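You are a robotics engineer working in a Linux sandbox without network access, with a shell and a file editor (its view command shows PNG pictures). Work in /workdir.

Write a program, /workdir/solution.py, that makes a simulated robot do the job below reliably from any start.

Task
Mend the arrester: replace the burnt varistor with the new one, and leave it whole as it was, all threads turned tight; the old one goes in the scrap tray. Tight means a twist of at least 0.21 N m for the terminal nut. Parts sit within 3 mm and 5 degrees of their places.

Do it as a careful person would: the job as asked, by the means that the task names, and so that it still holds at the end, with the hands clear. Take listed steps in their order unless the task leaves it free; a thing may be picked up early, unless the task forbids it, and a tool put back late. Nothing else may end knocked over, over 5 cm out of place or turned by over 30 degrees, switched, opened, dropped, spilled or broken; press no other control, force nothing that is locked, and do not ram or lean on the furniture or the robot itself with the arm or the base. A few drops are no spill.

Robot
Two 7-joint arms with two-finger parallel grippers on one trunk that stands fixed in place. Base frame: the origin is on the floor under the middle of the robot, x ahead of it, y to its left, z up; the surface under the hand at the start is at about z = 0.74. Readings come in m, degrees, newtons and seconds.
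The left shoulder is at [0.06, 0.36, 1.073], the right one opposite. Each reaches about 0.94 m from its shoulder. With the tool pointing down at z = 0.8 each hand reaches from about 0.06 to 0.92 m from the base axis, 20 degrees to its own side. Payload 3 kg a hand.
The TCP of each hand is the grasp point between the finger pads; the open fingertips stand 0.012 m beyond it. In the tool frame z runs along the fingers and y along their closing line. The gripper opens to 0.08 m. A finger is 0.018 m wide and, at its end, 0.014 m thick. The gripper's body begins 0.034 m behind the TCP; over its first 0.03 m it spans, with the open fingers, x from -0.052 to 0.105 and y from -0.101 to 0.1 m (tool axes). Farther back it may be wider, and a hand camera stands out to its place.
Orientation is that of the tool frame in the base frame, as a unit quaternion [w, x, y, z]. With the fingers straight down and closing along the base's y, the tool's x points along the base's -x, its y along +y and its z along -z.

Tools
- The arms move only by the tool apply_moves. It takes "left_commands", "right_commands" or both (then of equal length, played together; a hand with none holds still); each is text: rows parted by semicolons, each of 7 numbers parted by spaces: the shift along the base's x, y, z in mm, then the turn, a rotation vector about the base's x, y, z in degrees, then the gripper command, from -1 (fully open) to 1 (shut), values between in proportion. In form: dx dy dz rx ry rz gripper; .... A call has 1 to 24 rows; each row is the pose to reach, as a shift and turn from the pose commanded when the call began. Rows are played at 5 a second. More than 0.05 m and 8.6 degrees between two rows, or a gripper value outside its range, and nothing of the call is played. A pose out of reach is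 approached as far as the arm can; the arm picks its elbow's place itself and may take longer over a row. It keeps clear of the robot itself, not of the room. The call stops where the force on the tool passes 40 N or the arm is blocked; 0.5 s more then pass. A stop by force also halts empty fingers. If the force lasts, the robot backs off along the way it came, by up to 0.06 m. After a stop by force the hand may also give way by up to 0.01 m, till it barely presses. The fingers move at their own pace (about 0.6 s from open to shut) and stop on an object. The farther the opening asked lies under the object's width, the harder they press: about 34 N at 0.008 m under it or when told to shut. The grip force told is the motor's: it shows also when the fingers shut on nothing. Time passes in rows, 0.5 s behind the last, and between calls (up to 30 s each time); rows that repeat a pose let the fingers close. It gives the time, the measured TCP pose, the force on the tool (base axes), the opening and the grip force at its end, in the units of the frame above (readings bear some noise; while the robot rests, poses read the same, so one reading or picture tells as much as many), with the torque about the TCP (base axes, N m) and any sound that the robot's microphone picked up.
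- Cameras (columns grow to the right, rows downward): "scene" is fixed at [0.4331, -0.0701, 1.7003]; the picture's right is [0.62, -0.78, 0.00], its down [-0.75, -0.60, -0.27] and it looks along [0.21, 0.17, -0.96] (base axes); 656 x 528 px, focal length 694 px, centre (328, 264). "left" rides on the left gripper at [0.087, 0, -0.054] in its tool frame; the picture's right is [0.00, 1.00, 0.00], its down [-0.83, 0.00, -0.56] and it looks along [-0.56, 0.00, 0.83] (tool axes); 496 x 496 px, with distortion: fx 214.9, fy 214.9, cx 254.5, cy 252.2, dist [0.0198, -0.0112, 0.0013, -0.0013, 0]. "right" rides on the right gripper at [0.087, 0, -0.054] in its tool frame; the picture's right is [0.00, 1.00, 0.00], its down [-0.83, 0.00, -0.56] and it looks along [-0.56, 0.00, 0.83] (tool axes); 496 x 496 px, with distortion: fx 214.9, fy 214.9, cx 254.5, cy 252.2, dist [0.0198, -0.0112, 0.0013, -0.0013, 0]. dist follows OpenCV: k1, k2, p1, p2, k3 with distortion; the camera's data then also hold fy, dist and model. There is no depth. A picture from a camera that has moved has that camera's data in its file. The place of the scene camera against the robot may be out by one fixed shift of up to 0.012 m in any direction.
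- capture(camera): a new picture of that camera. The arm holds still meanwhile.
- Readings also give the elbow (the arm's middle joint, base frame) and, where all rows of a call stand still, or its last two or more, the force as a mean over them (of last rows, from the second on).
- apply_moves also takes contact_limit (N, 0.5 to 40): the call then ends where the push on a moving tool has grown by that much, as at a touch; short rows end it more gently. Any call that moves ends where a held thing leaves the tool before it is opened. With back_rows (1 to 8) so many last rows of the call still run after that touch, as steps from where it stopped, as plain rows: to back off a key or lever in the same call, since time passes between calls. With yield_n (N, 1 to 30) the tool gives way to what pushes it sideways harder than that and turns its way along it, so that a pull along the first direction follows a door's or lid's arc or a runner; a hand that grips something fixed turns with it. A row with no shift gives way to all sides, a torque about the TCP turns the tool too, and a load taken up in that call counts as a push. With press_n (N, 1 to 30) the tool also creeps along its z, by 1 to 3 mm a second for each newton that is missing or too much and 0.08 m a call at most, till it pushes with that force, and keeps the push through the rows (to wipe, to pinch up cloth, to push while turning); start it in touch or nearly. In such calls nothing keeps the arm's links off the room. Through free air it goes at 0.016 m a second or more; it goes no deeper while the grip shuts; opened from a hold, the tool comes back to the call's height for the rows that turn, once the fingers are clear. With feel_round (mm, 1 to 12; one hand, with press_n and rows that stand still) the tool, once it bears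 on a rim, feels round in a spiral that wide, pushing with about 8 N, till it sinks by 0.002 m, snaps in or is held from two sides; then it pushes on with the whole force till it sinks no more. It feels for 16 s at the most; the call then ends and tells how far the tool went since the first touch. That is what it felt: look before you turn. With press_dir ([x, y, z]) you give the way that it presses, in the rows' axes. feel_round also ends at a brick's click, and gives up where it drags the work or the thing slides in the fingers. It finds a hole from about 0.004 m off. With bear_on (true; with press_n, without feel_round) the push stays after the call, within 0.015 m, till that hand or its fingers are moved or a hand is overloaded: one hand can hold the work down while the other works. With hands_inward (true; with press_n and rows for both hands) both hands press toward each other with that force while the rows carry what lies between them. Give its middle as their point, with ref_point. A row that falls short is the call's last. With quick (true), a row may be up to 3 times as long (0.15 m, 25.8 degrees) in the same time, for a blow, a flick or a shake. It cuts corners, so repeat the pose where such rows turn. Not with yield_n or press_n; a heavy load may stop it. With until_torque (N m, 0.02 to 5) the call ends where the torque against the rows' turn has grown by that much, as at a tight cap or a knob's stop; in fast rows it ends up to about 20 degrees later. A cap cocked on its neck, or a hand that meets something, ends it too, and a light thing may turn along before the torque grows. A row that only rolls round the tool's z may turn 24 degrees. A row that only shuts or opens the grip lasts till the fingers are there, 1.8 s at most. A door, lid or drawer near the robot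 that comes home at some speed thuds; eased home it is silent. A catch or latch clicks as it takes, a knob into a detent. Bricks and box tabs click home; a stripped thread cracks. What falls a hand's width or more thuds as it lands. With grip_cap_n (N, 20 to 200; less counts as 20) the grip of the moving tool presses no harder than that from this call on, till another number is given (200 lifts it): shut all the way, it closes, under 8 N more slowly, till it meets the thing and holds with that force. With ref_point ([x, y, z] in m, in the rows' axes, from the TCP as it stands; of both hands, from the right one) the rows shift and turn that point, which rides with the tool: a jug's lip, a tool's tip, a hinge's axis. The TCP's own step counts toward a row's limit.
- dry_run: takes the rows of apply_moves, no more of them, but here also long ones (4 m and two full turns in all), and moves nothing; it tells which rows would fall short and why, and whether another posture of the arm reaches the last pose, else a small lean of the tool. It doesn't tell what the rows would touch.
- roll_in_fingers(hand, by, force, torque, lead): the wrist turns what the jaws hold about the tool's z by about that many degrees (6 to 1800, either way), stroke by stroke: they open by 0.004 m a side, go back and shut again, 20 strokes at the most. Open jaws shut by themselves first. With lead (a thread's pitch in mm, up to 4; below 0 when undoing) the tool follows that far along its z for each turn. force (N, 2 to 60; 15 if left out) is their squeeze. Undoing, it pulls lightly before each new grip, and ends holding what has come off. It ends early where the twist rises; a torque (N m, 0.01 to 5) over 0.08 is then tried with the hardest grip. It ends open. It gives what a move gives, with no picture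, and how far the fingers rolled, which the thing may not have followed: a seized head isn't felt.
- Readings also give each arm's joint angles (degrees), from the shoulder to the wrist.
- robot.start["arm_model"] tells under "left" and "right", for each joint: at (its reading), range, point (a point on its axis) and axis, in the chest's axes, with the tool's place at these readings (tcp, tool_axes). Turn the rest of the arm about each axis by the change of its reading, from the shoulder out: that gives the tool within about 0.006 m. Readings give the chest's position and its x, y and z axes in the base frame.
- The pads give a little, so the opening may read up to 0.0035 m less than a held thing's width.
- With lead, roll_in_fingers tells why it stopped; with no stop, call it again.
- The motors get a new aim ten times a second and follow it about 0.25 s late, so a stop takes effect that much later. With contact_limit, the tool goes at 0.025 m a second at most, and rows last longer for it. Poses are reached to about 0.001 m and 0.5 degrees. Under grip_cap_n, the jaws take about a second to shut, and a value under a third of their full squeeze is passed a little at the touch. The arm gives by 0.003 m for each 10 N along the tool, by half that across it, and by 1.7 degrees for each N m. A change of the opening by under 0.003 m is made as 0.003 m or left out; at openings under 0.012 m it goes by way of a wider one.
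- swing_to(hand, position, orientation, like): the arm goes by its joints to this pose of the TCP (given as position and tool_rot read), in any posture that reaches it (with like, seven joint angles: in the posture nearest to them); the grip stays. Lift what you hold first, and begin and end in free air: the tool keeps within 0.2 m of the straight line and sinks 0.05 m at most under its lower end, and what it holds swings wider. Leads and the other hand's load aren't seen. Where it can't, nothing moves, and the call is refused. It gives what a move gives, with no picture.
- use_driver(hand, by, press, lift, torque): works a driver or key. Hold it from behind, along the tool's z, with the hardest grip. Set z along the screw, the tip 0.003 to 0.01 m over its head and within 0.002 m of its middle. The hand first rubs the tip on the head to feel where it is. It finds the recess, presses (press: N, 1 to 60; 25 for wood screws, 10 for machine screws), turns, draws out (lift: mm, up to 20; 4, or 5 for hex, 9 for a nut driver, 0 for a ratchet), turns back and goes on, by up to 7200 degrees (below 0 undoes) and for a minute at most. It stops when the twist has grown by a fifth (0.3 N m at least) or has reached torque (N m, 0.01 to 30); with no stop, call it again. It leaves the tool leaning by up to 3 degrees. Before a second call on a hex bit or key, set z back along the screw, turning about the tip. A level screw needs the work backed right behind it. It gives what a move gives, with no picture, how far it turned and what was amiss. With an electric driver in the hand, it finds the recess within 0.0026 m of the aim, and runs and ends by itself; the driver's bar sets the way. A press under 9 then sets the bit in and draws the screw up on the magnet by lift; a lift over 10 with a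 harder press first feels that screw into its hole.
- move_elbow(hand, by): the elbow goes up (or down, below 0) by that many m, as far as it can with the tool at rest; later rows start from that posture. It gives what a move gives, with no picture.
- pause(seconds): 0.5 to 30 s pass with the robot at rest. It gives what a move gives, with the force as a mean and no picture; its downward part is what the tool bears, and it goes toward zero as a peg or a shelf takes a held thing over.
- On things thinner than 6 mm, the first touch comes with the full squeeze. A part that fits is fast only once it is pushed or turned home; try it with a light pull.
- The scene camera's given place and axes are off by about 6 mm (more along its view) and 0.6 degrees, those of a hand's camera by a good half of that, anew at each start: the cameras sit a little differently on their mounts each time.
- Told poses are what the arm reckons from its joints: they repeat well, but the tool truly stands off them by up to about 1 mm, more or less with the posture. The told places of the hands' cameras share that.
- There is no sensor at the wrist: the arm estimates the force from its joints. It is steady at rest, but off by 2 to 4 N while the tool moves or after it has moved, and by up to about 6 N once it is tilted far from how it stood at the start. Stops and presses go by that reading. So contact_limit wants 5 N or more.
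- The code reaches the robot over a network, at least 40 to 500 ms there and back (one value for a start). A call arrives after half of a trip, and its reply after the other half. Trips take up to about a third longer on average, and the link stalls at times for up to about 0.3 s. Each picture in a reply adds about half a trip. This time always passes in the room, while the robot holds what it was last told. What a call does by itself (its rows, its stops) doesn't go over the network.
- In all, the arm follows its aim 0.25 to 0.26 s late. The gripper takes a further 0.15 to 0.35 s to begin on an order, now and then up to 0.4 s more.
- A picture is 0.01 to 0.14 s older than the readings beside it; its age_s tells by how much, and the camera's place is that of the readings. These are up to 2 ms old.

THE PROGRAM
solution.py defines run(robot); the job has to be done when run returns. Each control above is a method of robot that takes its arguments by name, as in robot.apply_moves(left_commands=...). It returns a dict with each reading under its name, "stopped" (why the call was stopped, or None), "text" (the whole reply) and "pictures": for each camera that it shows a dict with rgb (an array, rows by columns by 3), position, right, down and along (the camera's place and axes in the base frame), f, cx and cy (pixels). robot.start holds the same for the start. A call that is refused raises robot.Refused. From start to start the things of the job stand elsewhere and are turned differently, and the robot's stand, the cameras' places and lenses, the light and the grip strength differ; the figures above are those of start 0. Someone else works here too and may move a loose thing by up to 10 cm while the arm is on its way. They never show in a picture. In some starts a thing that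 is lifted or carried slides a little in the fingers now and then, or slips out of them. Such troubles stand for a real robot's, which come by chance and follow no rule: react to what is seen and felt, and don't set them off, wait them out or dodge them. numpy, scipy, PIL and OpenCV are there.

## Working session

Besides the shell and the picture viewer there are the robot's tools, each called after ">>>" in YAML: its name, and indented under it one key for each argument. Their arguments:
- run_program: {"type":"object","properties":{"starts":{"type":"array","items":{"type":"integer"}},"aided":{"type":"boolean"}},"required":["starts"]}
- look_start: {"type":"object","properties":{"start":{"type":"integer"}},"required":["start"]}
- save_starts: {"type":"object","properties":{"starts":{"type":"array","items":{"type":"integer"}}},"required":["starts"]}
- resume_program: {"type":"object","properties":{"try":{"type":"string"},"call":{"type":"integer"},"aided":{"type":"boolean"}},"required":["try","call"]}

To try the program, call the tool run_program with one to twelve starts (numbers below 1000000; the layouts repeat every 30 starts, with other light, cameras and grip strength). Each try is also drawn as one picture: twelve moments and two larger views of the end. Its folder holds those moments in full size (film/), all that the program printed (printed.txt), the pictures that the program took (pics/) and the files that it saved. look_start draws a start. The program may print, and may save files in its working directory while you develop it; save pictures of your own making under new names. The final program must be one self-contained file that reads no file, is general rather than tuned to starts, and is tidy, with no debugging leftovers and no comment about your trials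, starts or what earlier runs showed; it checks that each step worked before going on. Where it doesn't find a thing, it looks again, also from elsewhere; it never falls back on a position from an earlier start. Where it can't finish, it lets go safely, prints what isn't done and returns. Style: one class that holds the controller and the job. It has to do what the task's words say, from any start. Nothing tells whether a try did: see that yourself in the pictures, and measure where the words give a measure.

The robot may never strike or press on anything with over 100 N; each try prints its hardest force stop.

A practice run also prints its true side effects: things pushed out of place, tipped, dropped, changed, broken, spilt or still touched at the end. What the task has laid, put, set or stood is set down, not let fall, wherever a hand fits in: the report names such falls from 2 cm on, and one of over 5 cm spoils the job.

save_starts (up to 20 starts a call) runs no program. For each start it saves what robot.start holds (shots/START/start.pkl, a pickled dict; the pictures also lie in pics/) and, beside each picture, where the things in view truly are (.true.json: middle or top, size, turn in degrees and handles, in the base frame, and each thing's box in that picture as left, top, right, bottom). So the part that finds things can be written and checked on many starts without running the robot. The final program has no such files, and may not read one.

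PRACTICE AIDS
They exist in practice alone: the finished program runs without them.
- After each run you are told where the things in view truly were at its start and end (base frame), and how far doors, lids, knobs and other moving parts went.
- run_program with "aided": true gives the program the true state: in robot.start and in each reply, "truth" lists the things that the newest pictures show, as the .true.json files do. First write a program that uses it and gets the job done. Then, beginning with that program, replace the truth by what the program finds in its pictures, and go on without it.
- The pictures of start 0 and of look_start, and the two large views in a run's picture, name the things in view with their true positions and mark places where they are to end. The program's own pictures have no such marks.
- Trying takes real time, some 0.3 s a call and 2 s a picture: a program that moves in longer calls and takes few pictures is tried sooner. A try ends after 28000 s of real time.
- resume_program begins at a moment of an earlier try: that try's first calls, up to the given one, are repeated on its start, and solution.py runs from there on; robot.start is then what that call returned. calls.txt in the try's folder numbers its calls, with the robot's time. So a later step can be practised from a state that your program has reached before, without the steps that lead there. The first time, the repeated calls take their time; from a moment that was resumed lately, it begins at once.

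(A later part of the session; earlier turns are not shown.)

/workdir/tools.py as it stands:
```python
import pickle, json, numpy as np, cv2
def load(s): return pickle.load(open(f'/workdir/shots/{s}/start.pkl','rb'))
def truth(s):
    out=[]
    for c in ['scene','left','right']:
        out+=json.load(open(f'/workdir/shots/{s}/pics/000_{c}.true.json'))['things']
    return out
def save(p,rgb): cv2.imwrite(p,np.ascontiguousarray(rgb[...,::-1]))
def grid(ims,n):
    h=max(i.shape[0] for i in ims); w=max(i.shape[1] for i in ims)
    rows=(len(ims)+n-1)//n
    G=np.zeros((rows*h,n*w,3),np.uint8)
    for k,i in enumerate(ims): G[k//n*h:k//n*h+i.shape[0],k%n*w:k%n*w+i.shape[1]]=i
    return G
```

View /workdir/v/board.png

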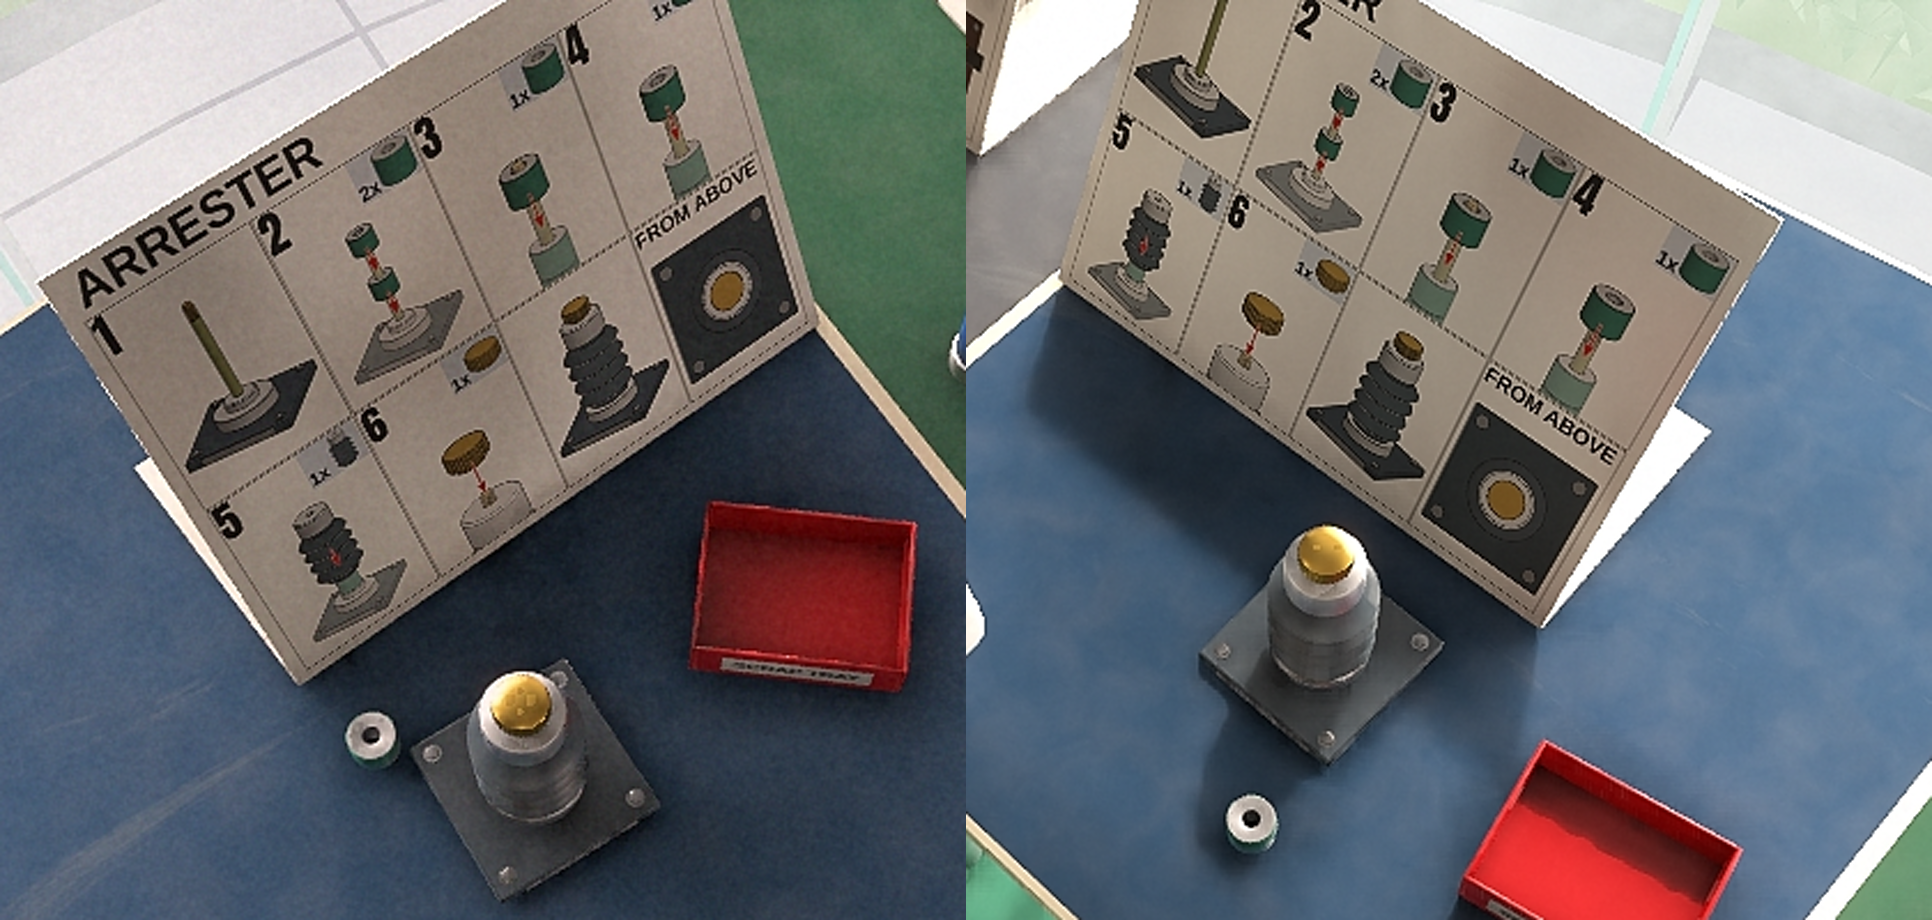

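View /workdir/v/g1.png

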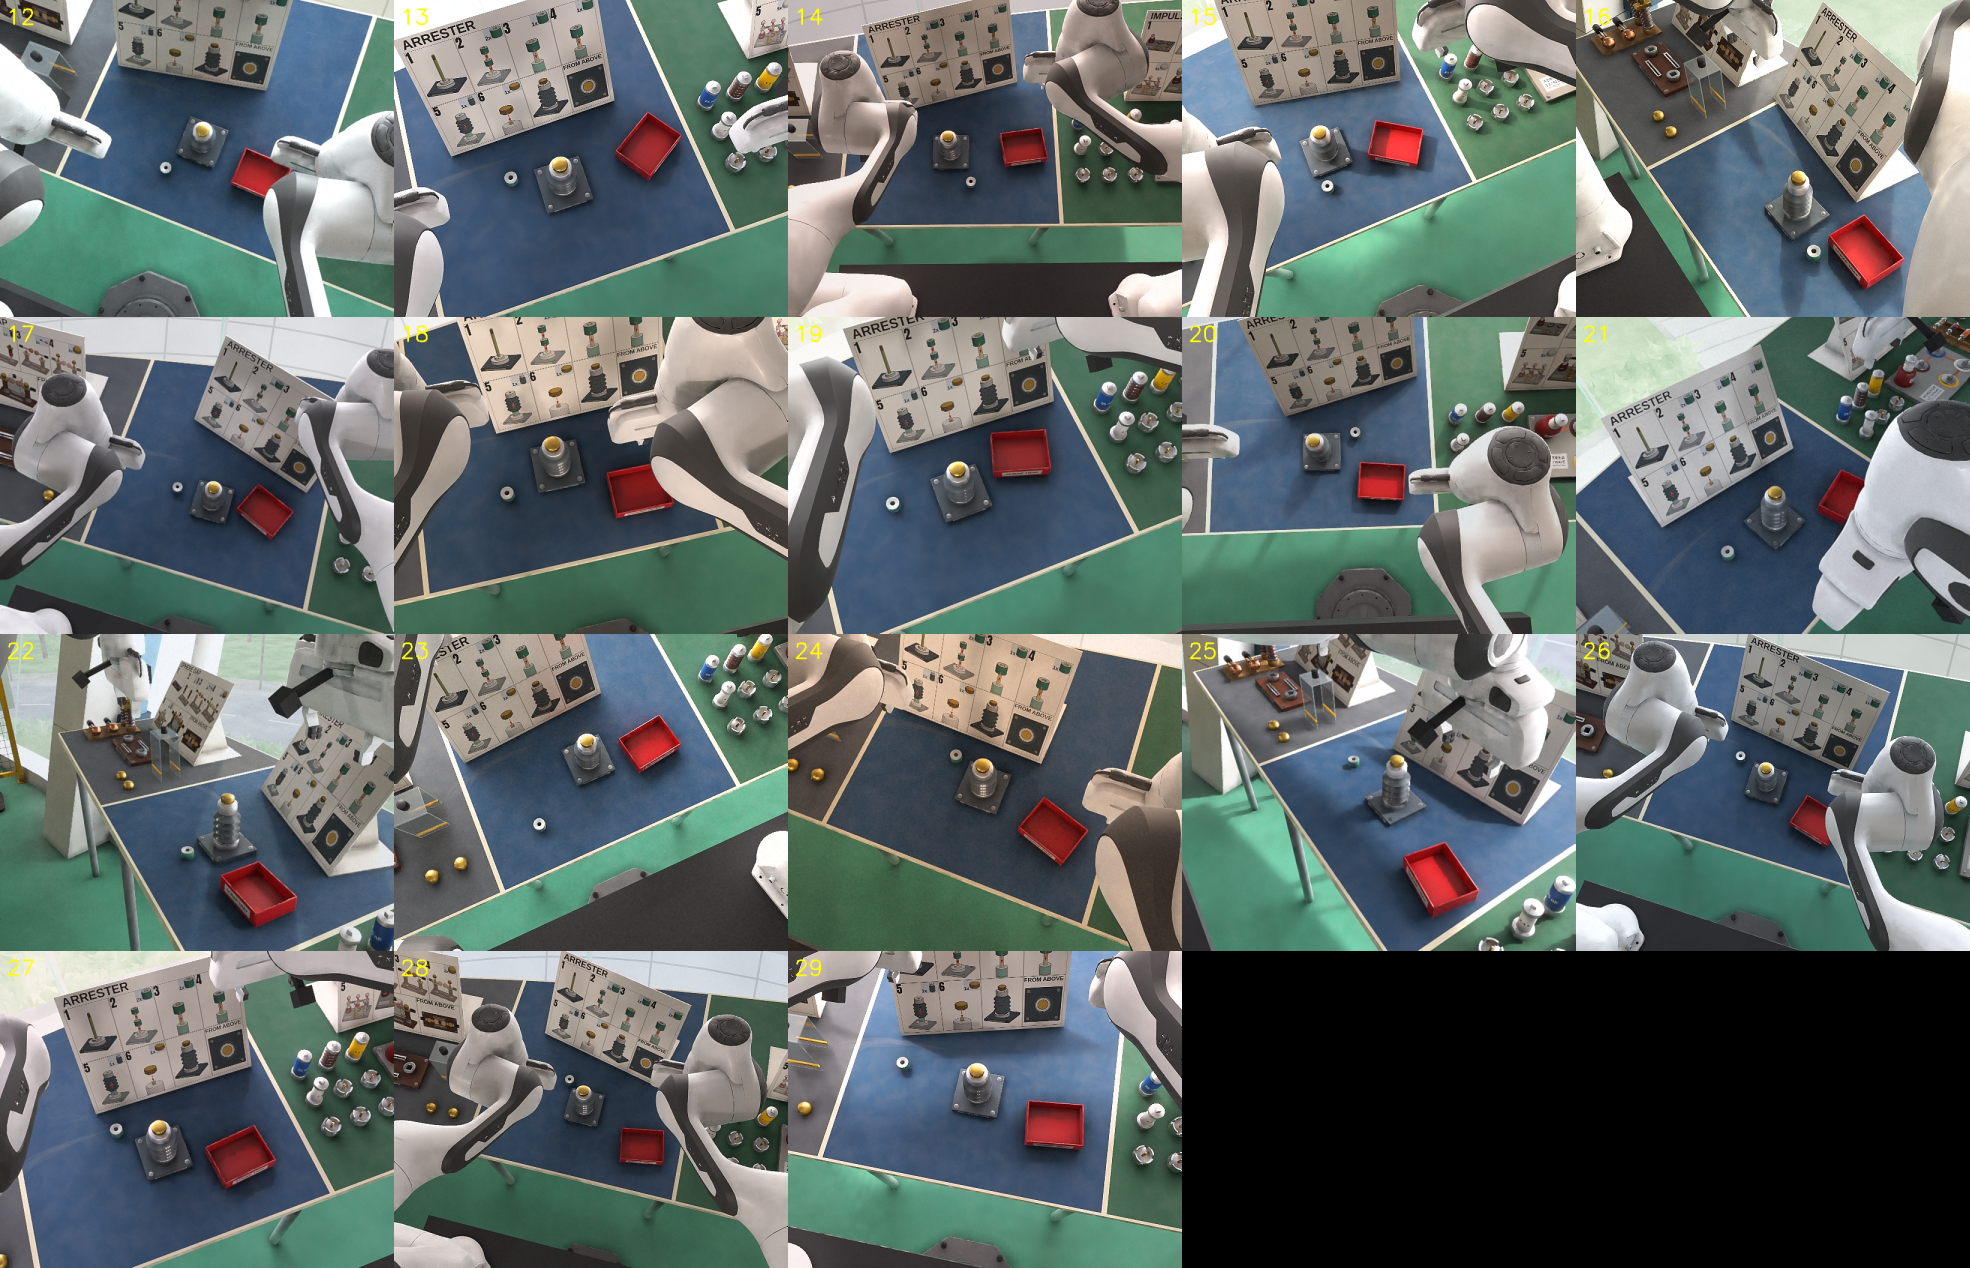

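```bash
cd /workdir
cat > solution.py <<'E'
import numpy as np, pickle, time
from scipy.spatial.transform import Rotation as Rot
DOWN=np.array([[-1,0,0],[0,1,0],[0,0,-1.]])
def Rz(a): return Rot.from_euler('z',a,degrees=True).as_matrix()
def Ry(a): return Rot.from_euler('y',a,degrees=True).as_matrix()
def Rx(a): return Rot.from_euler('x',a,degrees=True).as_matrix()
class J:
    def __init__(s,r):
        s.r=r; s.last=r.start; s.g={'left':-1,'right':-1}; s.n=0
    def pose(s,h):
        q=s.last[h+'_tool_rot']
        return np.array(s.last[h+'_position']),Rot.from_quat([q[1],q[2],q[3],q[0]]).as_matrix()
    def call(s,name,**k):
        o=getattr(s.r,name)(**k)
        if 'left_position' in o: s.last=o
        return o
    def move(s,h,p,R=None,g=None,step=.04,show=False,**k):
        p0,R0=s.pose(h)
        if R is None: R=R0
        if g is not None: s.g[h]=g
        d=np.array(p)-p0; w=Rot.from_matrix(R@R0.T).as_rotvec(degrees=True)
        n=int(max(1,np.ceil(np.linalg.norm(d)/step),np.ceil(np.linalg.norm(w)/8)))
        assert n<=24
        rows=';'.join(' '.join(f'{v:.2f}' for v in [*(d*1000*i/n),*(w*i/n),s.g[h]]) for i in range(1,n+1))
        o=s.call('apply_moves',**{h+'_commands':rows},**k)
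        p1,R1=s.pose(h)
        print('move',h,np.round(p,4),'err',np.round((p1-p)*1000,1),np.round(Rot.from_matrix(R1@R.T).as_rotvec(degrees=True),2),o['stopped'],'F',o[h+'_contact_force'],'gap',o[h+'_finger_gap'],'t',o['t'],list(o.get('pictures',{})))
        if show: print(o['text'])
        return o
    def cap(s,c,tag):
        o=s.call('capture',camera=c)
        pickle.dump(dict(o),open(f'cap_{s.n:03d}_{tag}.pkl','wb')); s.n+=1
        return o
def run(robot):
    j=J(robot)
    T={t['name']:t for t in robot.start['truth'] if 'centre' in t} if isinstance(robot.start['truth'],list) else None
    print(type(robot.start['truth']), str(robot.start['truth'])[:300])
    ax=np.array([.7,.08])
    j.move('left',[.6,.1,1.05],DOWN,show=True)
    o=j.cap('left','over'); print(o['text'])
    j.move('left',[*ax,.95],DOWN); j.cap('left','a0')
    j.move('left',[*ax,.91],DOWN); j.cap('left','a1')
    j.move('left',[*ax,.91],Rz(-60)@DOWN); j.cap('left','a2')
    j.move('left',[*ax,.91],Rz(60)@DOWN); j.cap('left','a3')
    j.move('left',[*ax,.91],DOWN)
    # side view of the left hand with the right camera
    j.move('right',[.66,-.2,.95],Rz(90)@Ry(-35)@DOWN); j.cap('right','side')
    j.move('left',[*ax,.881],DOWN,step=.01); j.cap('left','a4'); j.cap('right','side')
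    o=j.call('roll_in_fingers',hand='left',by=-720,force=30,lead=-1.5); print(o['text'])
    j.cap('left','a5'); j.cap('right','side')
E
```

```text
(no output)
```

>>> run_program:
  starts: [0]
  aided: true

```text
start 0: the program ran to its end; ended at 96 s after 19 calls; force stops 0; side effects: none; picture: runs/003_start0/film.png
truly, at the start (base frame, m): varistor middle [0.677, 0.212, 0.751], turned 163.0 degrees; arrester housing middle [0.7, 0.08, 0.815], turned -90.0 degrees; terminal nut middle [0.7, 0.08, 0.876], turned -90.0 degrees; scrap tray top [0.679, -0.126, 0.743], turned -114.0 degrees; tail resistor middle [0.705, -0.32, 0.787], turned -75.0 degrees; blue capacitor middle [0.79, -0.32, 0.787], turned -102.0 degrees; connecting cup middle [0.62, -0.32, 0.757], turned -98.0 degrees; scrap tray middle [0.679, -0.126, 0.757], turned -114.0 degrees; support insulator middle [0.79, -0.4, 0.787], turned -82.0 degrees; connecting cup middle [0.62, -0.4, 0.757], turned -70.0 degrees; connecting cup middle [0.705, -0.4, 0.757], turned -105.0 degrees; yellow capacitor middle [0.79, -0.48, 0.787], turned -95.0 degrees; connecting cup middle [0.62, -0.48, 0.757], turned -90.0 degrees; connecting cup middle [0.705, -0.48, 0.757], turned -80.0 degrees
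truly, at the end (base frame, m): varistor middle [0.677, 0.212, 0.751], turned 163.0 degrees; arrester housing middle [0.7, 0.08, 0.815], turned -90.0 degrees; terminal nut middle [0.7, 0.08, 0.879], turned -90.0 degrees; scrap tray top [0.679, -0.126, 0.743], turned -114.0 degrees; scrap tray middle [0.679, -0.126, 0.757], turned -114.0 degrees; leaflet middle [0.921, 0.029, 0.873], turned -96.0 degrees; connecting cup middle [0.62, -0.32, 0.757], turned -98.0 degrees; dome nut middle [0.58, 0.48, 0.752], turned -90.0 degrees; spark guard middle [0.72, 0.515, 0.824], turned -90.0 degrees
ve left [0.6  0.1  1.05] err [-0.3  0.3  0.2] [0. 0. 0.] None F [-0.8, 0.7, 0.7] gap 0.0801 t 2.4 []
t: 2.4
left_position: [0.5997, 0.1003, 1.0502]
left_tool_rot: [0.0, 0.0, 1.0, 0.0]
left_contact_force: [-0.8, 0.7, 0.7]
left_moment: [-0.14, -0.01, 0.07]
left_finger_gap: 0.0801
left_gripper_force: 0.0
left_joint angles: [14.5, 10.0, 11.8, 109.1, -2.3, 61.2, 27.2]
left_elbow: [0.1863, 0.3101, 1.37]
right_position: [0.6485, -0.2548, 1.0782]
right_tool_rot: [0.001, 0.0, 1.0, 0.0]
right_contact_force: [-1.2, -0.6, 0.2]
right_moment: [0.15, -0.1, 0.05]
right_finger_gap: 0.0801
right_gripper_force: 0.2
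right_joint angles: [5.2, 8.3, 5.2, 107.0, -0.9, 64.7, 10.8]
right_elbow: [0.1851, -0.3409, 1.374]
left joints allow a turn about the tool's z of: [240.0, -90.0]
chest position: [0.0, 0.0, 1.073]
chest axes: [[1.0, 0.0, 0.0], [0.0, 1.0, 0.0], [0.0, 0.0, 1.0]]
taken
move left [0.7  0.08 0.95] err [0.1 1.  0.2] [ 0.11  0.11 -0.11] None F [-1.9, 1.7, -0.6] gap 0.0801 t 4.4 []
move left [0.7  0.08 0.91] err [ 0.3 -0.3  0. ] [ 0.11  0.   -0.11] None F [-0.9, 0.0, 0.6] gap 0.0801 t 6.0 []
move left [0.7  0.08 0.91] err [-0.2 -0.1 -0.3] [-0.2   0.11 -0.1 ] None F [-2.0, -0.6, -0.8] gap 0.0801 t 8.7 []
move left [0.7  0.08 0.91] err [ 0.1 -0.1  0.4] [-0.1  -0.06  0.41] None F [-0.1, 1.3, 1.6] gap 0.0801 t 12.9 []
move left [0.7  0.08 0.91] err [ 0.5 -0.1  0.3] [ 0.11 -0.23 -0.46] None F [0.0, 1.1, 1.1] gap 0.0801 t 15.6 []
move right [ 0.66 -0.2   0.95] err [-0.3  0.1  0.2] [ 0.23 -0.25  0.26] None F [-0.5, -0.2, 0.9] gap 0.0801 t 18.8 []
move left [0.7   0.08  0.881] err [ 0.8 -0.5 -0.4] [-0.23  0.23 -0.11] None F [-0.3, -0.2, 0.4] gap 0.0801 t 21.2 []
t: 95.5
left_position: [0.6998, 0.0802, 0.8837]
left_tool_rot: [-0.002, 0.008, 1.0, -0.006]
left_contact_force: [-2.2, -1.3, -1.3]
left_mean force: [-2.04, -1.3, -1.36]
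left_moment: [-0.03, -0.17, 0.01]
left_finger_gap: 0.0483
left_gripper_force: 0.0
left_joint angles: [19.2, 38.5, 5.1, 90.9, -3.1, 50.7, 24.3]
left_elbow: [0.3041, 0.267, 1.2691]
right_position: [0.6596, -0.2002, 0.95]
right_tool_rot: [-0.214, 0.675, -0.674, -0.213]
right_contact_force: [-0.5, -0.9, 0.4]
right_mean force: [-0.48, -0.88, 0.46]
right_moment: [0.19, 0.06, -0.26]
right_finger_gap: 0.0801
right_gripper_force: 0.2
right_joint angles: [-10.0, 21.1, 19.2, 113.6, 38.9, 48.3, -109.3]
right_elbow: [0.248, -0.366, 1.3402]
chest position: [0.0, 0.0, 1.073]
chest axes: [[1.0, 0.0, 0.0], [0.0, 1.0, 0.0], [0.0, 0.0, 1.0]]
fingers rolled: -720.0
strokes: 7
```

```bash
cd /workdir && ls runs/003_start0 runs/003_start0/* | head -70; head -c 700 runs/003_start0/printed.txt; cat runs/003_start0/calls.txt | cut -c1-200
```

```text
runs/003_start0/calls.txt
runs/003_start0/cap_000_over.pkl
runs/003_start0/cap_001_a0.pkl
runs/003_start0/cap_002_a1.pkl
runs/003_start0/cap_003_a2.pkl
runs/003_start0/cap_004_a3.pkl
runs/003_start0/cap_005_side.pkl
runs/003_start0/cap_006_a4.pkl
runs/003_start0/cap_007_side.pkl
runs/003_start0/cap_008_a5.pkl
runs/003_start0/cap_009_side.pkl
runs/003_start0/film.png
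runs/003_start0/printed.txt
runs/003_start0/solution.py

runs/003_start0:
calls.txt
cap_000_over.pkl
cap_001_a0.pkl
cap_002_a1.pkl
cap_003_a2.pkl
cap_004_a3.pkl
cap_005_side.pkl
cap_006_a4.pkl
cap_007_side.pkl
cap_008_a5.pkl
cap_009_side.pkl
film
film.png
pics
printed.txt
solution.py

runs/003_start0/film:
00_0s.png
01_0s.png
02_6s.png
03_6s.png
04_13s.png
05_13s.png
06_19s.png
07_19s.png
08_95s.png
09_95s.png
10_96s.png
11_96s.png

runs/003_start0/pics:
000_left.json
000_left.png
000_right.json
000_right.png
000_scene.json
000_scene.png
002_left.json
002_left.png
004_left.json
004_left.png
007_left.json
007_left.png
009_left.json
009_left.png
012_left.json
012_left.png
016_right.json
016_right.png
018_left.json
018_left.png
019_right.json
019_right.png
<class 'list'> [{'name': 'varistor', 'centre': [0.677, 0.212, 0.751], 'size': [0.03, 0.03, 0.022], 'yaw': 163.0, 'tilt': 0, 'foot_top_z': [0.74, 0.762]}, {'name': 'arrester housing', 'centre': [0.7, 0.08, 0.815], 'size': [0.066, 0.066, 0.103], 'yaw': -90.0, 'tilt': 0, 'foot_top_z': [0.764, 0.867]}, {'name': 'termi
move left [0.6  0.1  1.05] err [-0.3  0.3  0.2] [0. 0. 0.] None F [-0.8, 0.7, 0.7] gap 0.0801 t 2.4 []
t: 2.4
left_position: [0.5997, 0.1003, 1.0502]
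left_tool_rot: [0.0, 0.0, 1.0, 0.0]
left_contact_force: [-0.8, 0.7, 0.7]
left_moment: [-0.14, -0.01, 0.07]
left_finger_gap: 0.0801
left_gripper_force: 0.0
left_joint angles: [14.5, 10.0, 11.8, 109.1, -2.3, 61.2, 27.2]
left_elbow: [0.11 2.4 s apply_moves
2 2.6 s capture
3 4.4 s apply_moves
4 4.7 s capture
5 6.0 s apply_moves
6 6.2 s capture
7 8.7 s apply_moves
8 8.9 s capture
9 12.9 s apply_moves
10 13.2 s capture
11 15.6 s apply_moves
12 18.8 s apply_moves
13 19.0 s capture
14 21.2 s apply_moves
15 21.5 s capture
16 21.8 s capture
17 95.5 s roll_in_fingers
18 95.7 s capture
19 96.1 s capture
```

View /workdir/runs/003_start0/film.png

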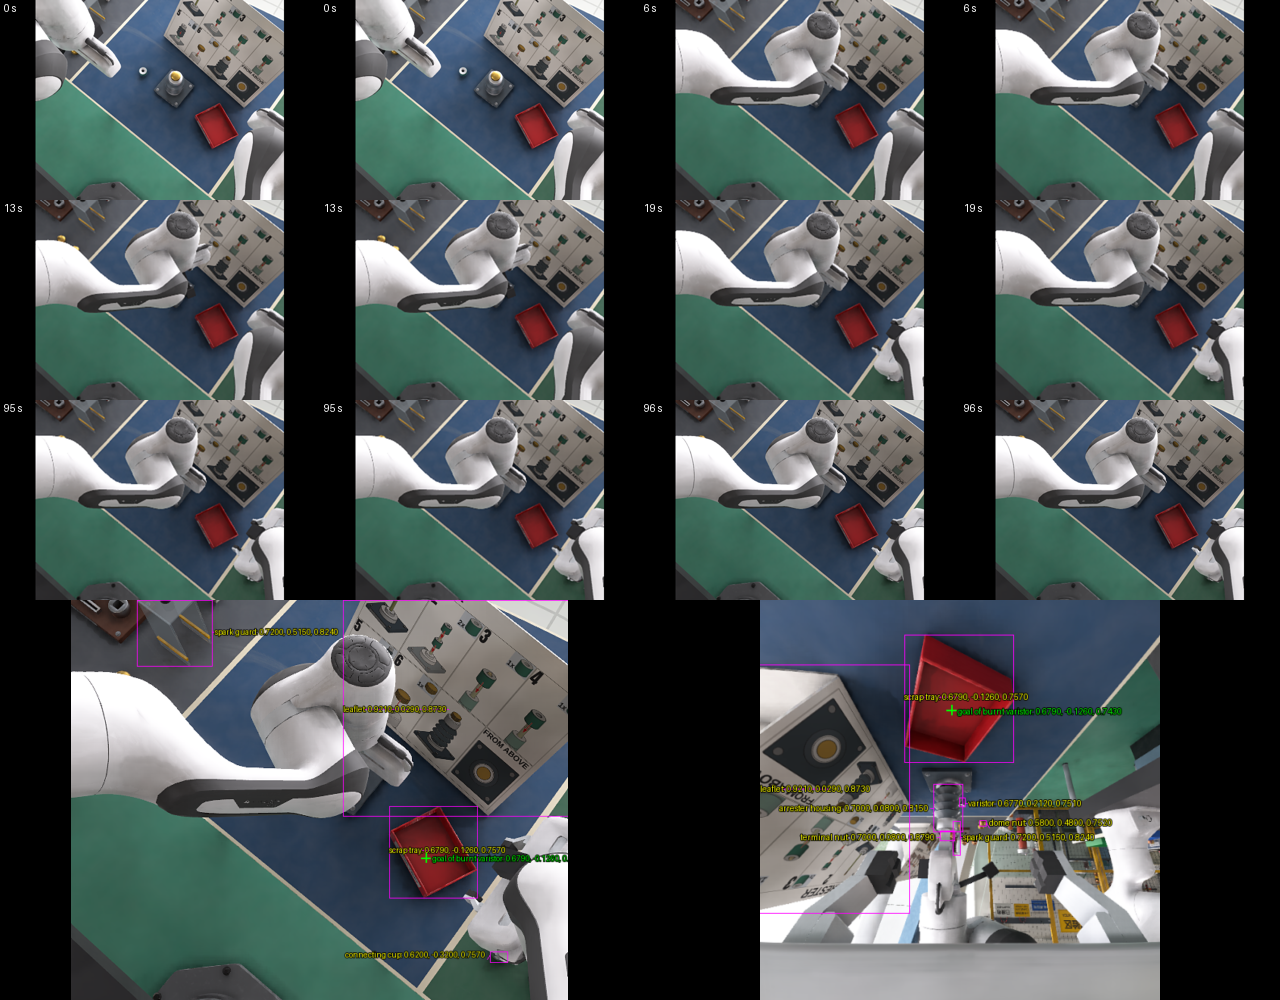

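```bash
cd /workdir && python3 -c "
from tools import *
import glob
ims=[]
for f in sorted(glob.glob('runs/003_start0/cap_*.pkl')):
    d=pickle.load(open(f,'rb'))
    for c,p in d['pictures'].items():
        im=p['rgb'][::-1,::-1].copy(); cv2.putText(im,f.split('cap_')[1][:-4],(5,20),0,.6,(255,255,0),2); ims.append(im)
print(d.keys()); print([t for t in d['truth'] if t['name']=='leaflet'])
save('v/a.png',grid([ims[i] for i in [0,1,2,3,4,6,8,7]],4))
"
```

```text
dict_keys(['stopped', 'text', 'taken', 'truth', 'pictures'])
[{'name': 'leaflet', 'centre': [0.921, 0.029, 0.873], 'size': [0.42, 0.193, 0.265], 'yaw': -96.0, 'tilt': 0, 'foot_top_z': [0.74, 1.005]}]
```

View /workdir/v/a.png

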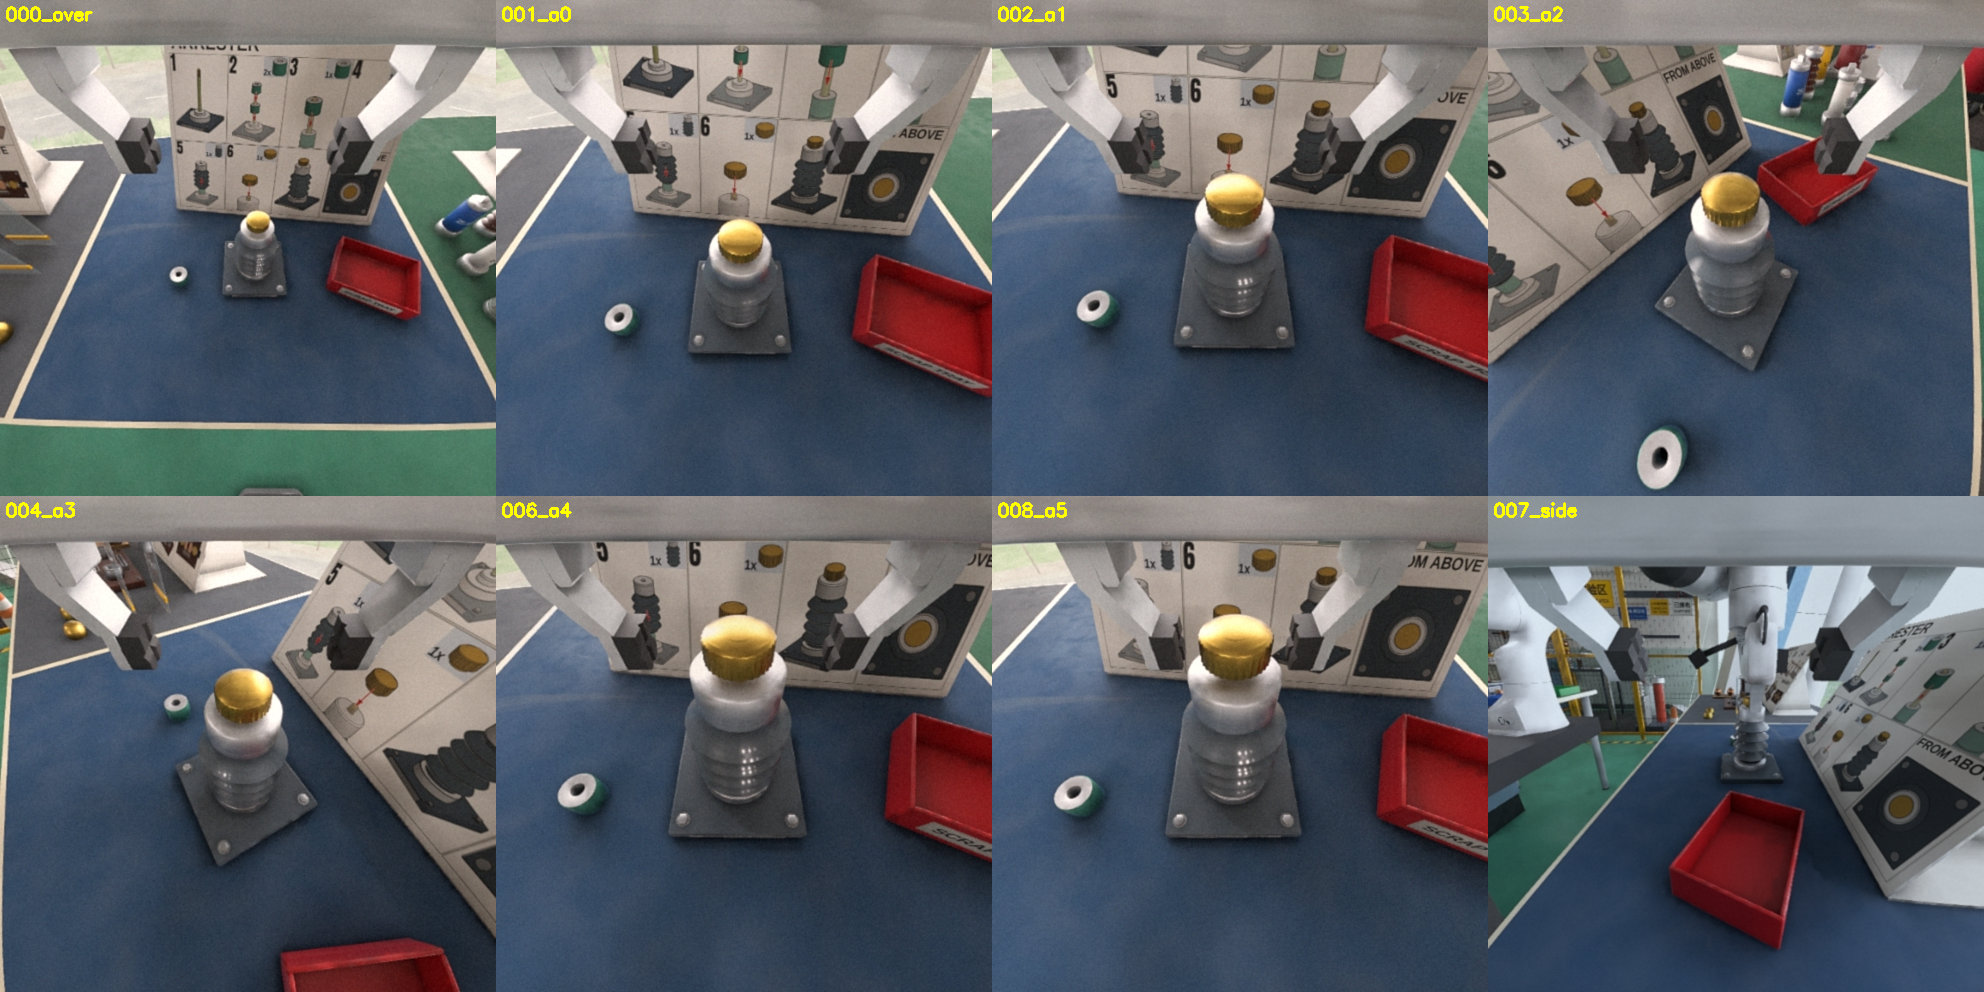

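```bash
cd /workdir && python3 - <<'E'
s=open('solution.py').read()
head=s[:s.index('def run(robot)')]
head=head.replace("""        pickle.dump(dict(o),""","""        o=dict(o); o['state']={k:v for k,v in s.last.items() if k!='pictures'}
        pickle.dump(dict(o),""").replace("    def cap(s,c,tag):","""    def grip(s,h,g,**k):
        s.g[h]=g
        o=s.call('apply_moves',**{h+'_commands':f'0 0 0 0 0 0 {g}'},**k)
        print('grip',g,o['stopped'],o[h+'_position'],'F',o[h+'_contact_force'],'gap',o[h+'_finger_gap'],o[h+'_gripper_force'],'t',o['t']); return o
    def tr(s,o=None):
        o=o or s.last
        print('   truth',[(t['name'],t['centre'],t['yaw'],t['tilt']) for t in o.get('truth',[]) if 'centre' in t and any(k in t['name'] for k in ['varis','arrest','termin'])])
    def brief(s,o):
        print('  ',' | '.join(l for l in o['text'].split('\\n') if not any(k in l for k in ['chest','elbow','joint ang','right_'])))
    def cap(s,c,tag):""")
open('head.py','w').write(head)
open('solution.py','w').write(head+'''
def run(robot):
    j=J(robot)
    print(list(robot.start.keys()))
    j.call('pause',seconds=.5)
    ax=np.array([.7,.08])
    o=j.call('roll_in_fingers',hand='left',by=-1800,force=30,lead=-1.5); j.brief(o)
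    j.tr(j.cap('left','nutoff'))
    j.g['left']=1
    j.move('left',[*ax,.92],DOWN,step=.01); j.tr(j.cap('left','nutup')); j.cap('right','side')
    j.move('left',[.58,0.0,.92],DOWN)
    j.move('left',[.58,0.0,.765],DOWN)
    j.move('left',[.58,0.0,.745],DOWN,contact_limit=6,step=.003)
    j.grip('left',.1)
    j.move('left',[.58,0.0,.92],DOWN,g=.1); j.tr(j.cap('left','nutdown'))
    j.move('left',[*ax,.92],DOWN,g=-1); j.tr(j.cap('left','rod'))
    j.move('left',[*ax,.89],DOWN,g=-1); j.tr(j.cap('left','rod'))
    j.move('left',[*ax,.862],DOWN,step=.005,contact_limit=8); j.tr(j.cap('left','hous'))
    j.grip('left',1); j.tr(j.cap('left','housgrip'))
    j.move('left',[*ax,.90],DOWN,step=.005); j.tr(j.cap('left','housup'))
    j.move('left',[*ax,.995],DOWN,step=.01); j.tr(j.cap('left','housup')); j.cap('right','side')
    j.move('left',[.56,.2,.995],DOWN)
    j.move('left',[.56,.2,.85],DOWN)
    j.move('left',[.56,.2,.83],DOWN,contact_limit=6,step=.003)
    j.grip('left',-1)
    j.move('left',[.56,.2,.93],DOWN); j.tr(j.cap('left','housdown'))
    j.move('left',[*ax,.93],DOWN); j.tr(j.cap('left','stack'))
    j.move('left',[*ax,.895],DOWN); j.tr(j.cap('left','stack'))
    j.move('left',[.66,.08,.86],Ry(-30)@DOWN); j.tr(j.cap('left','stack'))
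    j.move('right',[.70,-.01,.87],Rz(90)@Ry(-35)@DOWN); j.cap('right','side')
    j.cap('scene','scene')
''')
E
cat > show.py <<'E'
from tools import *
import glob,sys
run=sorted(glob.glob(f'runs/{sys.argv[1]}*'))[-1]
fs=sorted(glob.glob(run+'/cap_*.pkl'))
idx=[int(a) for a in sys.argv[2].split(',')] if len(sys.argv)>2 else range(len(fs))
ims=[]
for i in idx:
    f=fs[i]; d=pickle.load(open(f,'rb'))
    for c,p in d['pictures'].items():
        im=(p['rgb'][::-1,::-1] if c!='scene' else p['rgb'][:496,80:576]).copy(); cv2.putText(im,f.split('cap_')[1][:-4],(5,20),0,.6,(255,255,0),2); ims.append(im)
save('v/a.png',grid(ims,4))
E
```

```text
(no output)
```

>>> resume_program:
  try: "runs/003_start0"
  call: 19
  aided: true

```text
start 0: the program ran to its end; ended at 205 s after 40 calls; force stops 1, the hardest at 45 N; side effects: none; picture: runs/004_start0/film.png
truly, at the start (base frame, m): varistor middle [0.677, 0.212, 0.751], turned 163.0 degrees; arrester housing middle [0.7, 0.08, 0.815], turned -90.0 degrees; terminal nut middle [0.7, 0.08, 0.876], turned -90.0 degrees; scrap tray top [0.679, -0.126, 0.743], turned -114.0 degrees; tail resistor middle [0.705, -0.32, 0.787], turned -75.0 degrees; blue capacitor middle [0.79, -0.32, 0.787], turned -102.0 degrees; connecting cup middle [0.62, -0.32, 0.757], turned -98.0 degrees; scrap tray middle [0.679, -0.126, 0.757], turned -114.0 degrees; support insulator middle [0.79, -0.4, 0.787], turned -82.0 degrees; connecting cup middle [0.62, -0.4, 0.757], turned -70.0 degrees; connecting cup middle [0.705, -0.4, 0.757], turned -105.0 degrees; yellow capacitor middle [0.79, -0.48, 0.787], turned -95.0 degrees; connecting cup middle [0.62, -0.48, 0.757], turned -90.0 degrees; connecting cup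 middle [0.705, -0.48, 0.757], turned -80.0 degrees
truly, at the end (base frame, m): varistor middle [0.677, 0.212, 0.751], turned 163.0 degrees; arrester housing middle [0.7, 0.08, 0.815], turned -93.0 degrees; terminal nut middle [0.7, 0.08, 0.882], turned -50.0 degrees; scrap tray middle [0.679, -0.126, 0.757], turned -114.0 degrees; leaflet middle [0.921, 0.029, 0.873], turned -96.0 degrees; tail resistor middle [0.705, -0.32, 0.787], turned -75.0 degrees; blue capacitor middle [0.79, -0.32, 0.787], turned -102.0 degrees; connecting cup middle [0.62, -0.32, 0.757], turned -98.0 degrees; connecting cup middle [0.705, -0.4, 0.757], turned -105.0 degrees; connecting cup middle [0.62, -0.4, 0.757], turned -70.0 degrees; dome nut middle [0.58, 0.48, 0.752], turned -90.0 degrees; spark guard middle [0.72, 0.515, 0.824], turned -90.0 degrees
0.08, 0.815], -90.0, 0), ('terminal nut', [0.7, 0.08, 0.882], -49.0, 0)]
move left [0.7  0.08 0.9 ] err [ -0.5   0.  -31.7] [ 0.    0.46 -0.11] stopped in row 7 (left hand): the force on the tool passed its limit at 45 N (the readings are from after the stop); the commanded pose is now the measured one F [0.3, -0.1, -4.5] gap 0.0465 t 185.0 []
   truth [('varistor', [0.677, 0.212, 0.751], 163.0, 0), ('arrester housing', [0.699, 0.08, 0.822], -90.0, 0), ('terminal nut', [0.7, 0.08, 0.882], -49.0, 0)]
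move left [0.7   0.08  0.995] err [  0.5  -0.8 -77.2] [ 0.11  0.11 -0.11] stopped in row 6 (left hand): the held thing left the tool; the commanded pose is now the measured one F [-0.1, -0.7, -1.4] gap 0.0266 t 187.1 []
   truth [('varistor', [0.677, 0.212, 0.751], 163.0, 0), ('arrester housing', [0.7, 0.08, 0.815], -93.0, 0), ('terminal nut', [0.7, 0.08, 0.882], -50.0, 0)]
move left [0.56  0.2   0.995] err [-0.3  0.6 -0.2] [-0.11  0.11 -0.11] None F [1.2, -1.3, -0.7] gap 0.0 t 189.7 []
move left [0.56 0.2  0.85] err [ 0.4 -0.4  0.5] [ 0.    0.11 -0.11] None F [-0.9, 0.2, 1.7] gap 0.0 t 191.2 []
move left [0.56 0.2  0.83] err [ 0.5 -0.5 -0.2] [ 0.    0.   -0.11] None F [-0.1, 1.4, 3.0] gap 0.0 t 193.3 []
grip -1 None [0.5597, 0.1999, 0.8297] F [-2.0, 0.8, 1.0] gap 0.0794 0.1 t 194.8
move left [0.56 0.2  0.93] err [-0.3  0.1  0.1] [-0.11  0.    0.34] None F [-0.2, -0.1, -1.3] gap 0.0794 t 196.1 []
   truth [('varistor', [0.677, 0.212, 0.751], 163.0, 0), ('arrester housing', [0.7, 0.08, 0.815], -93.0, 0), ('terminal nut', [0.7, 0.08, 0.882], -50.0, 0)]
move left [0.7  0.08 0.93] err [0.6 0.1 0.6] [ 0.    0.11 -0.23] None F [-0.5, 0.7, 0.8] gap 0.0794 t 198.2 []
   truth [('varistor', [0.677, 0.212, 0.751], 163.0, 0), ('arrester housing', [0.7, 0.08, 0.815], -93.0, 0), ('terminal nut', [0.7, 0.08, 0.882], -50.0, 0)]
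move left [0.7   0.08  0.895] err [ 0.2 -0.6 -0.5] [-0.11  0.   -0.23] None F [0.1, -0.6, 1.2] gap 0.0794 t 199.6 []
   truth [('varistor', [0.677, 0.212, 0.751], 163.0, 0), ('arrester housing', [0.7, 0.08, 0.815], -93.0, 0), ('terminal nut', [0.7, 0.08, 0.882], -50.0, 0)]
move left [0.66 0.08 0.86] err [-0.3  0.3 -0.2] [-0.14  0.34  0.08] None F [-0.5, 0.1, 1.0] gap 0.0794 t 202.2 []
   truth [('varistor', [0.677, 0.212, 0.751], 163.0, 0), ('arrester housing', [0.7, 0.08, 0.815], -93.0, 0), ('terminal nut', [0.7, 0.08, 0.882], -50.0, 0)]
move right [ 0.7  -0.01  0.87] err [ 0.6 -2.1 -1. ] [0.13 0.   0.26] None F [0.2, -5.4, 0.1] gap 0.0801 t 204.4 []
```

```bash
cd /workdir && head -n 24 runs/004_start0/printed.txt | cut -c1-420; python3 show.py 004 0,1,2,4,5,6,7,14
```

```text
['stopped', 'text', 't', 'left_position', 'left_tool_rot', 'left_contact_force', 'left_moment', 'left_finger_gap', 'left_gripper_force', 'left_joint angles', 'left_elbow', 'right_position', 'right_tool_rot', 'right_contact_force', 'right_moment', 'right_finger_gap', 'right_gripper_force', 'right_joint angles', 'right_elbow', 'chest position', 'chest axes', 'taken', 'truth', 'pictures', 'arm_model']
   t: 162.1 | left_position: [0.6998, 0.0804, 0.8877] | left_tool_rot: [0.0, 0.763, -0.646, 0.011] | left_contact_force: [-0.3, -1.2, 0.0] | left_mean force: [-0.39, -1.24, -0.08] | left_moment: [0.11, -0.03, -0.03] | left_finger_gap: 0.0483 | left_gripper_force: 0.0 | fingers rolled: -820.0 | strokes: 6
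   truth [('varistor', [0.677, 0.212, 0.751], 163.0, 0), ('arrester housing', [0.7, 0.08, 0.815], -90.0, 0), ('terminal nut', [0.7, 0.08, 0.883], 11.0, 0)]
move left [0.7  0.08 0.92] err [ 0.6  0.9 -5.4] [-0.23 -0.11 17.36] stopped in row 11 (left hand): the held thing left the tool; the commanded pose is now the measured one F [0.1, 0.1, 0.4] gap 0.0 t 165.4 []
   truth [('varistor', [0.677, 0.212, 0.751], 163.0, 0), ('arrester housing', [0.7, 0.08, 0.815], -90.0, 0), ('terminal nut', [0.7, 0.08, 0.882], -49.0, 0)]
move left [0.58 0.   0.92] err [-0.2  0.9  0.1] [-0.11 -0.34  0.  ] None F [-1.4, 0.0, 1.6] gap 0.0 t 167.6 []
move left [0.58  0.    0.765] err [ 0.8 -0.8 -0.4] [0.23 0.46 0.11] None F [-0.8, -0.1, 1.2] gap 0.0 t 169.2 []
move left [0.58  0.    0.745] err [-0.9 -0.4  7.3] [-0.11  0.11  0.11] stopped in row 6 (left hand): the force on the tool changed by as much as was asked; the commanded pose now lies on the row's line, as far along as the tool got F [-0.5, -1.1, 1.3] gap 0.0 t 171.2 []
grip 0.1 None [0.5791, -0.0005, 0.7524] F [-0.8, -1.1, 1.5] gap 0.036 0.0 t 172.5
move left [0.58 0.   0.92] err [0.  0.6 0.6] [ 0.34 -0.23 -0.46] None F [-0.5, -0.1, -0.1] gap 0.036 t 174.2 []
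   truth [('varistor', [0.677, 0.212, 0.751], 163.0, 0), ('arrester housing', [0.7, 0.08, 0.815], -90.0, 0), ('terminal nut', [0.7, 0.08, 0.882], -49.0, 0)]
move left [0.7  0.08 0.92] err [ 0.3 -0.5 -0.2] [-0.11  0.    0.23] None F [0.2, 0.1, 0.6] gap 0.0794 t 176.6 []
   truth [('varistor', [0.677, 0.212, 0.751], 163.0, 0), ('arrester housing', [0.7, 0.08, 0.815], -90.0, 0), ('terminal nut', [0.7, 0.08, 0.882], -49.0, 0)]
move left [0.7  0.08 0.89] err [-0.1  0.4 -0.3] [0.   0.11 0.11] None F [-0.7, 0.4, -0.4] gap 0.0794 t 177.9 []
   truth [('varistor', [0.677, 0.212, 0.751], 163.0, 0), ('arrester housing', [0.7, 0.08, 0.815], -90.0, 0), ('terminal nut', [0.7, 0.08, 0.882], -49.0, 0)]
move left [0.7   0.08  0.862] err [ 0.5  0.  -0.1] [0.   0.   0.11] None F [0.6, -0.6, 1.7] gap 0.0794 t 180.2 []
   truth [('varistor', [0.677, 0.212, 0.751], 163.0, 0), ('arrester housing', [0.7, 0.08, 0.815], -90.0, 0), ('terminal nut', [0.7, 0.08, 0.882], -49.0, 0)]
grip 1 None [0.7004, 0.08, 0.8619] F [1.4, -0.3, 1.0] gap 0.0465 33.9 t 182.4
   truth [('varistor', [0.677, 0.212, 0.751], 163.0, 0), ('arrester housing', [0.7, 0.08, 0.815], -90.0, 0), ('terminal nut', [0.7, 0.08, 0.882], -49.0, 0)]
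move left [0.7  0.08 0.9 ] err [ -0.5   0.  -31.7] [ 0.    0.46 -0.11] stopped in row 7 (left hand): the force on the tool passed its limit at 45 N (the readings are from after the stop); the commanded pose is now the measured one F [0.3, -0.1, -4.5] gap 0.0465 t 185.0 []
   truth [('varistor', [0.677, 0.212, 0.751], 163.0, 0), ('arrester housing', [0.699, 0.08, 0.822], -90.0, 0), ('terminal nut', [0.7, 0.08, 0.882], -49.0, 0)]
move left [0.7   0.08  0.995] err [  0.5  -0.8 -77.2] [ 0.11  0.11 -0.11] stopped in row 6 (left hand): the held thing left the tool; the commanded pose is now the measured one F [-0.1, -0.7, -1.4] gap 0.0266 t 187.1 []
   truth [('varistor', [0.677, 0.212, 0.751], 163.0, 0), ('arrester housing', [0.7, 0.08, 0.815], -93.0, 0), ('terminal nut', [0.7, 0.08, 0.882], -50.0, 0)]
move left [0.56  0.2   0.995] err [-0.3  0.6 -0.2] [-0.11  0.11 -0.11] None F [1.2, -1.3, -0.7] gap 0.0 t 189.7 []
```

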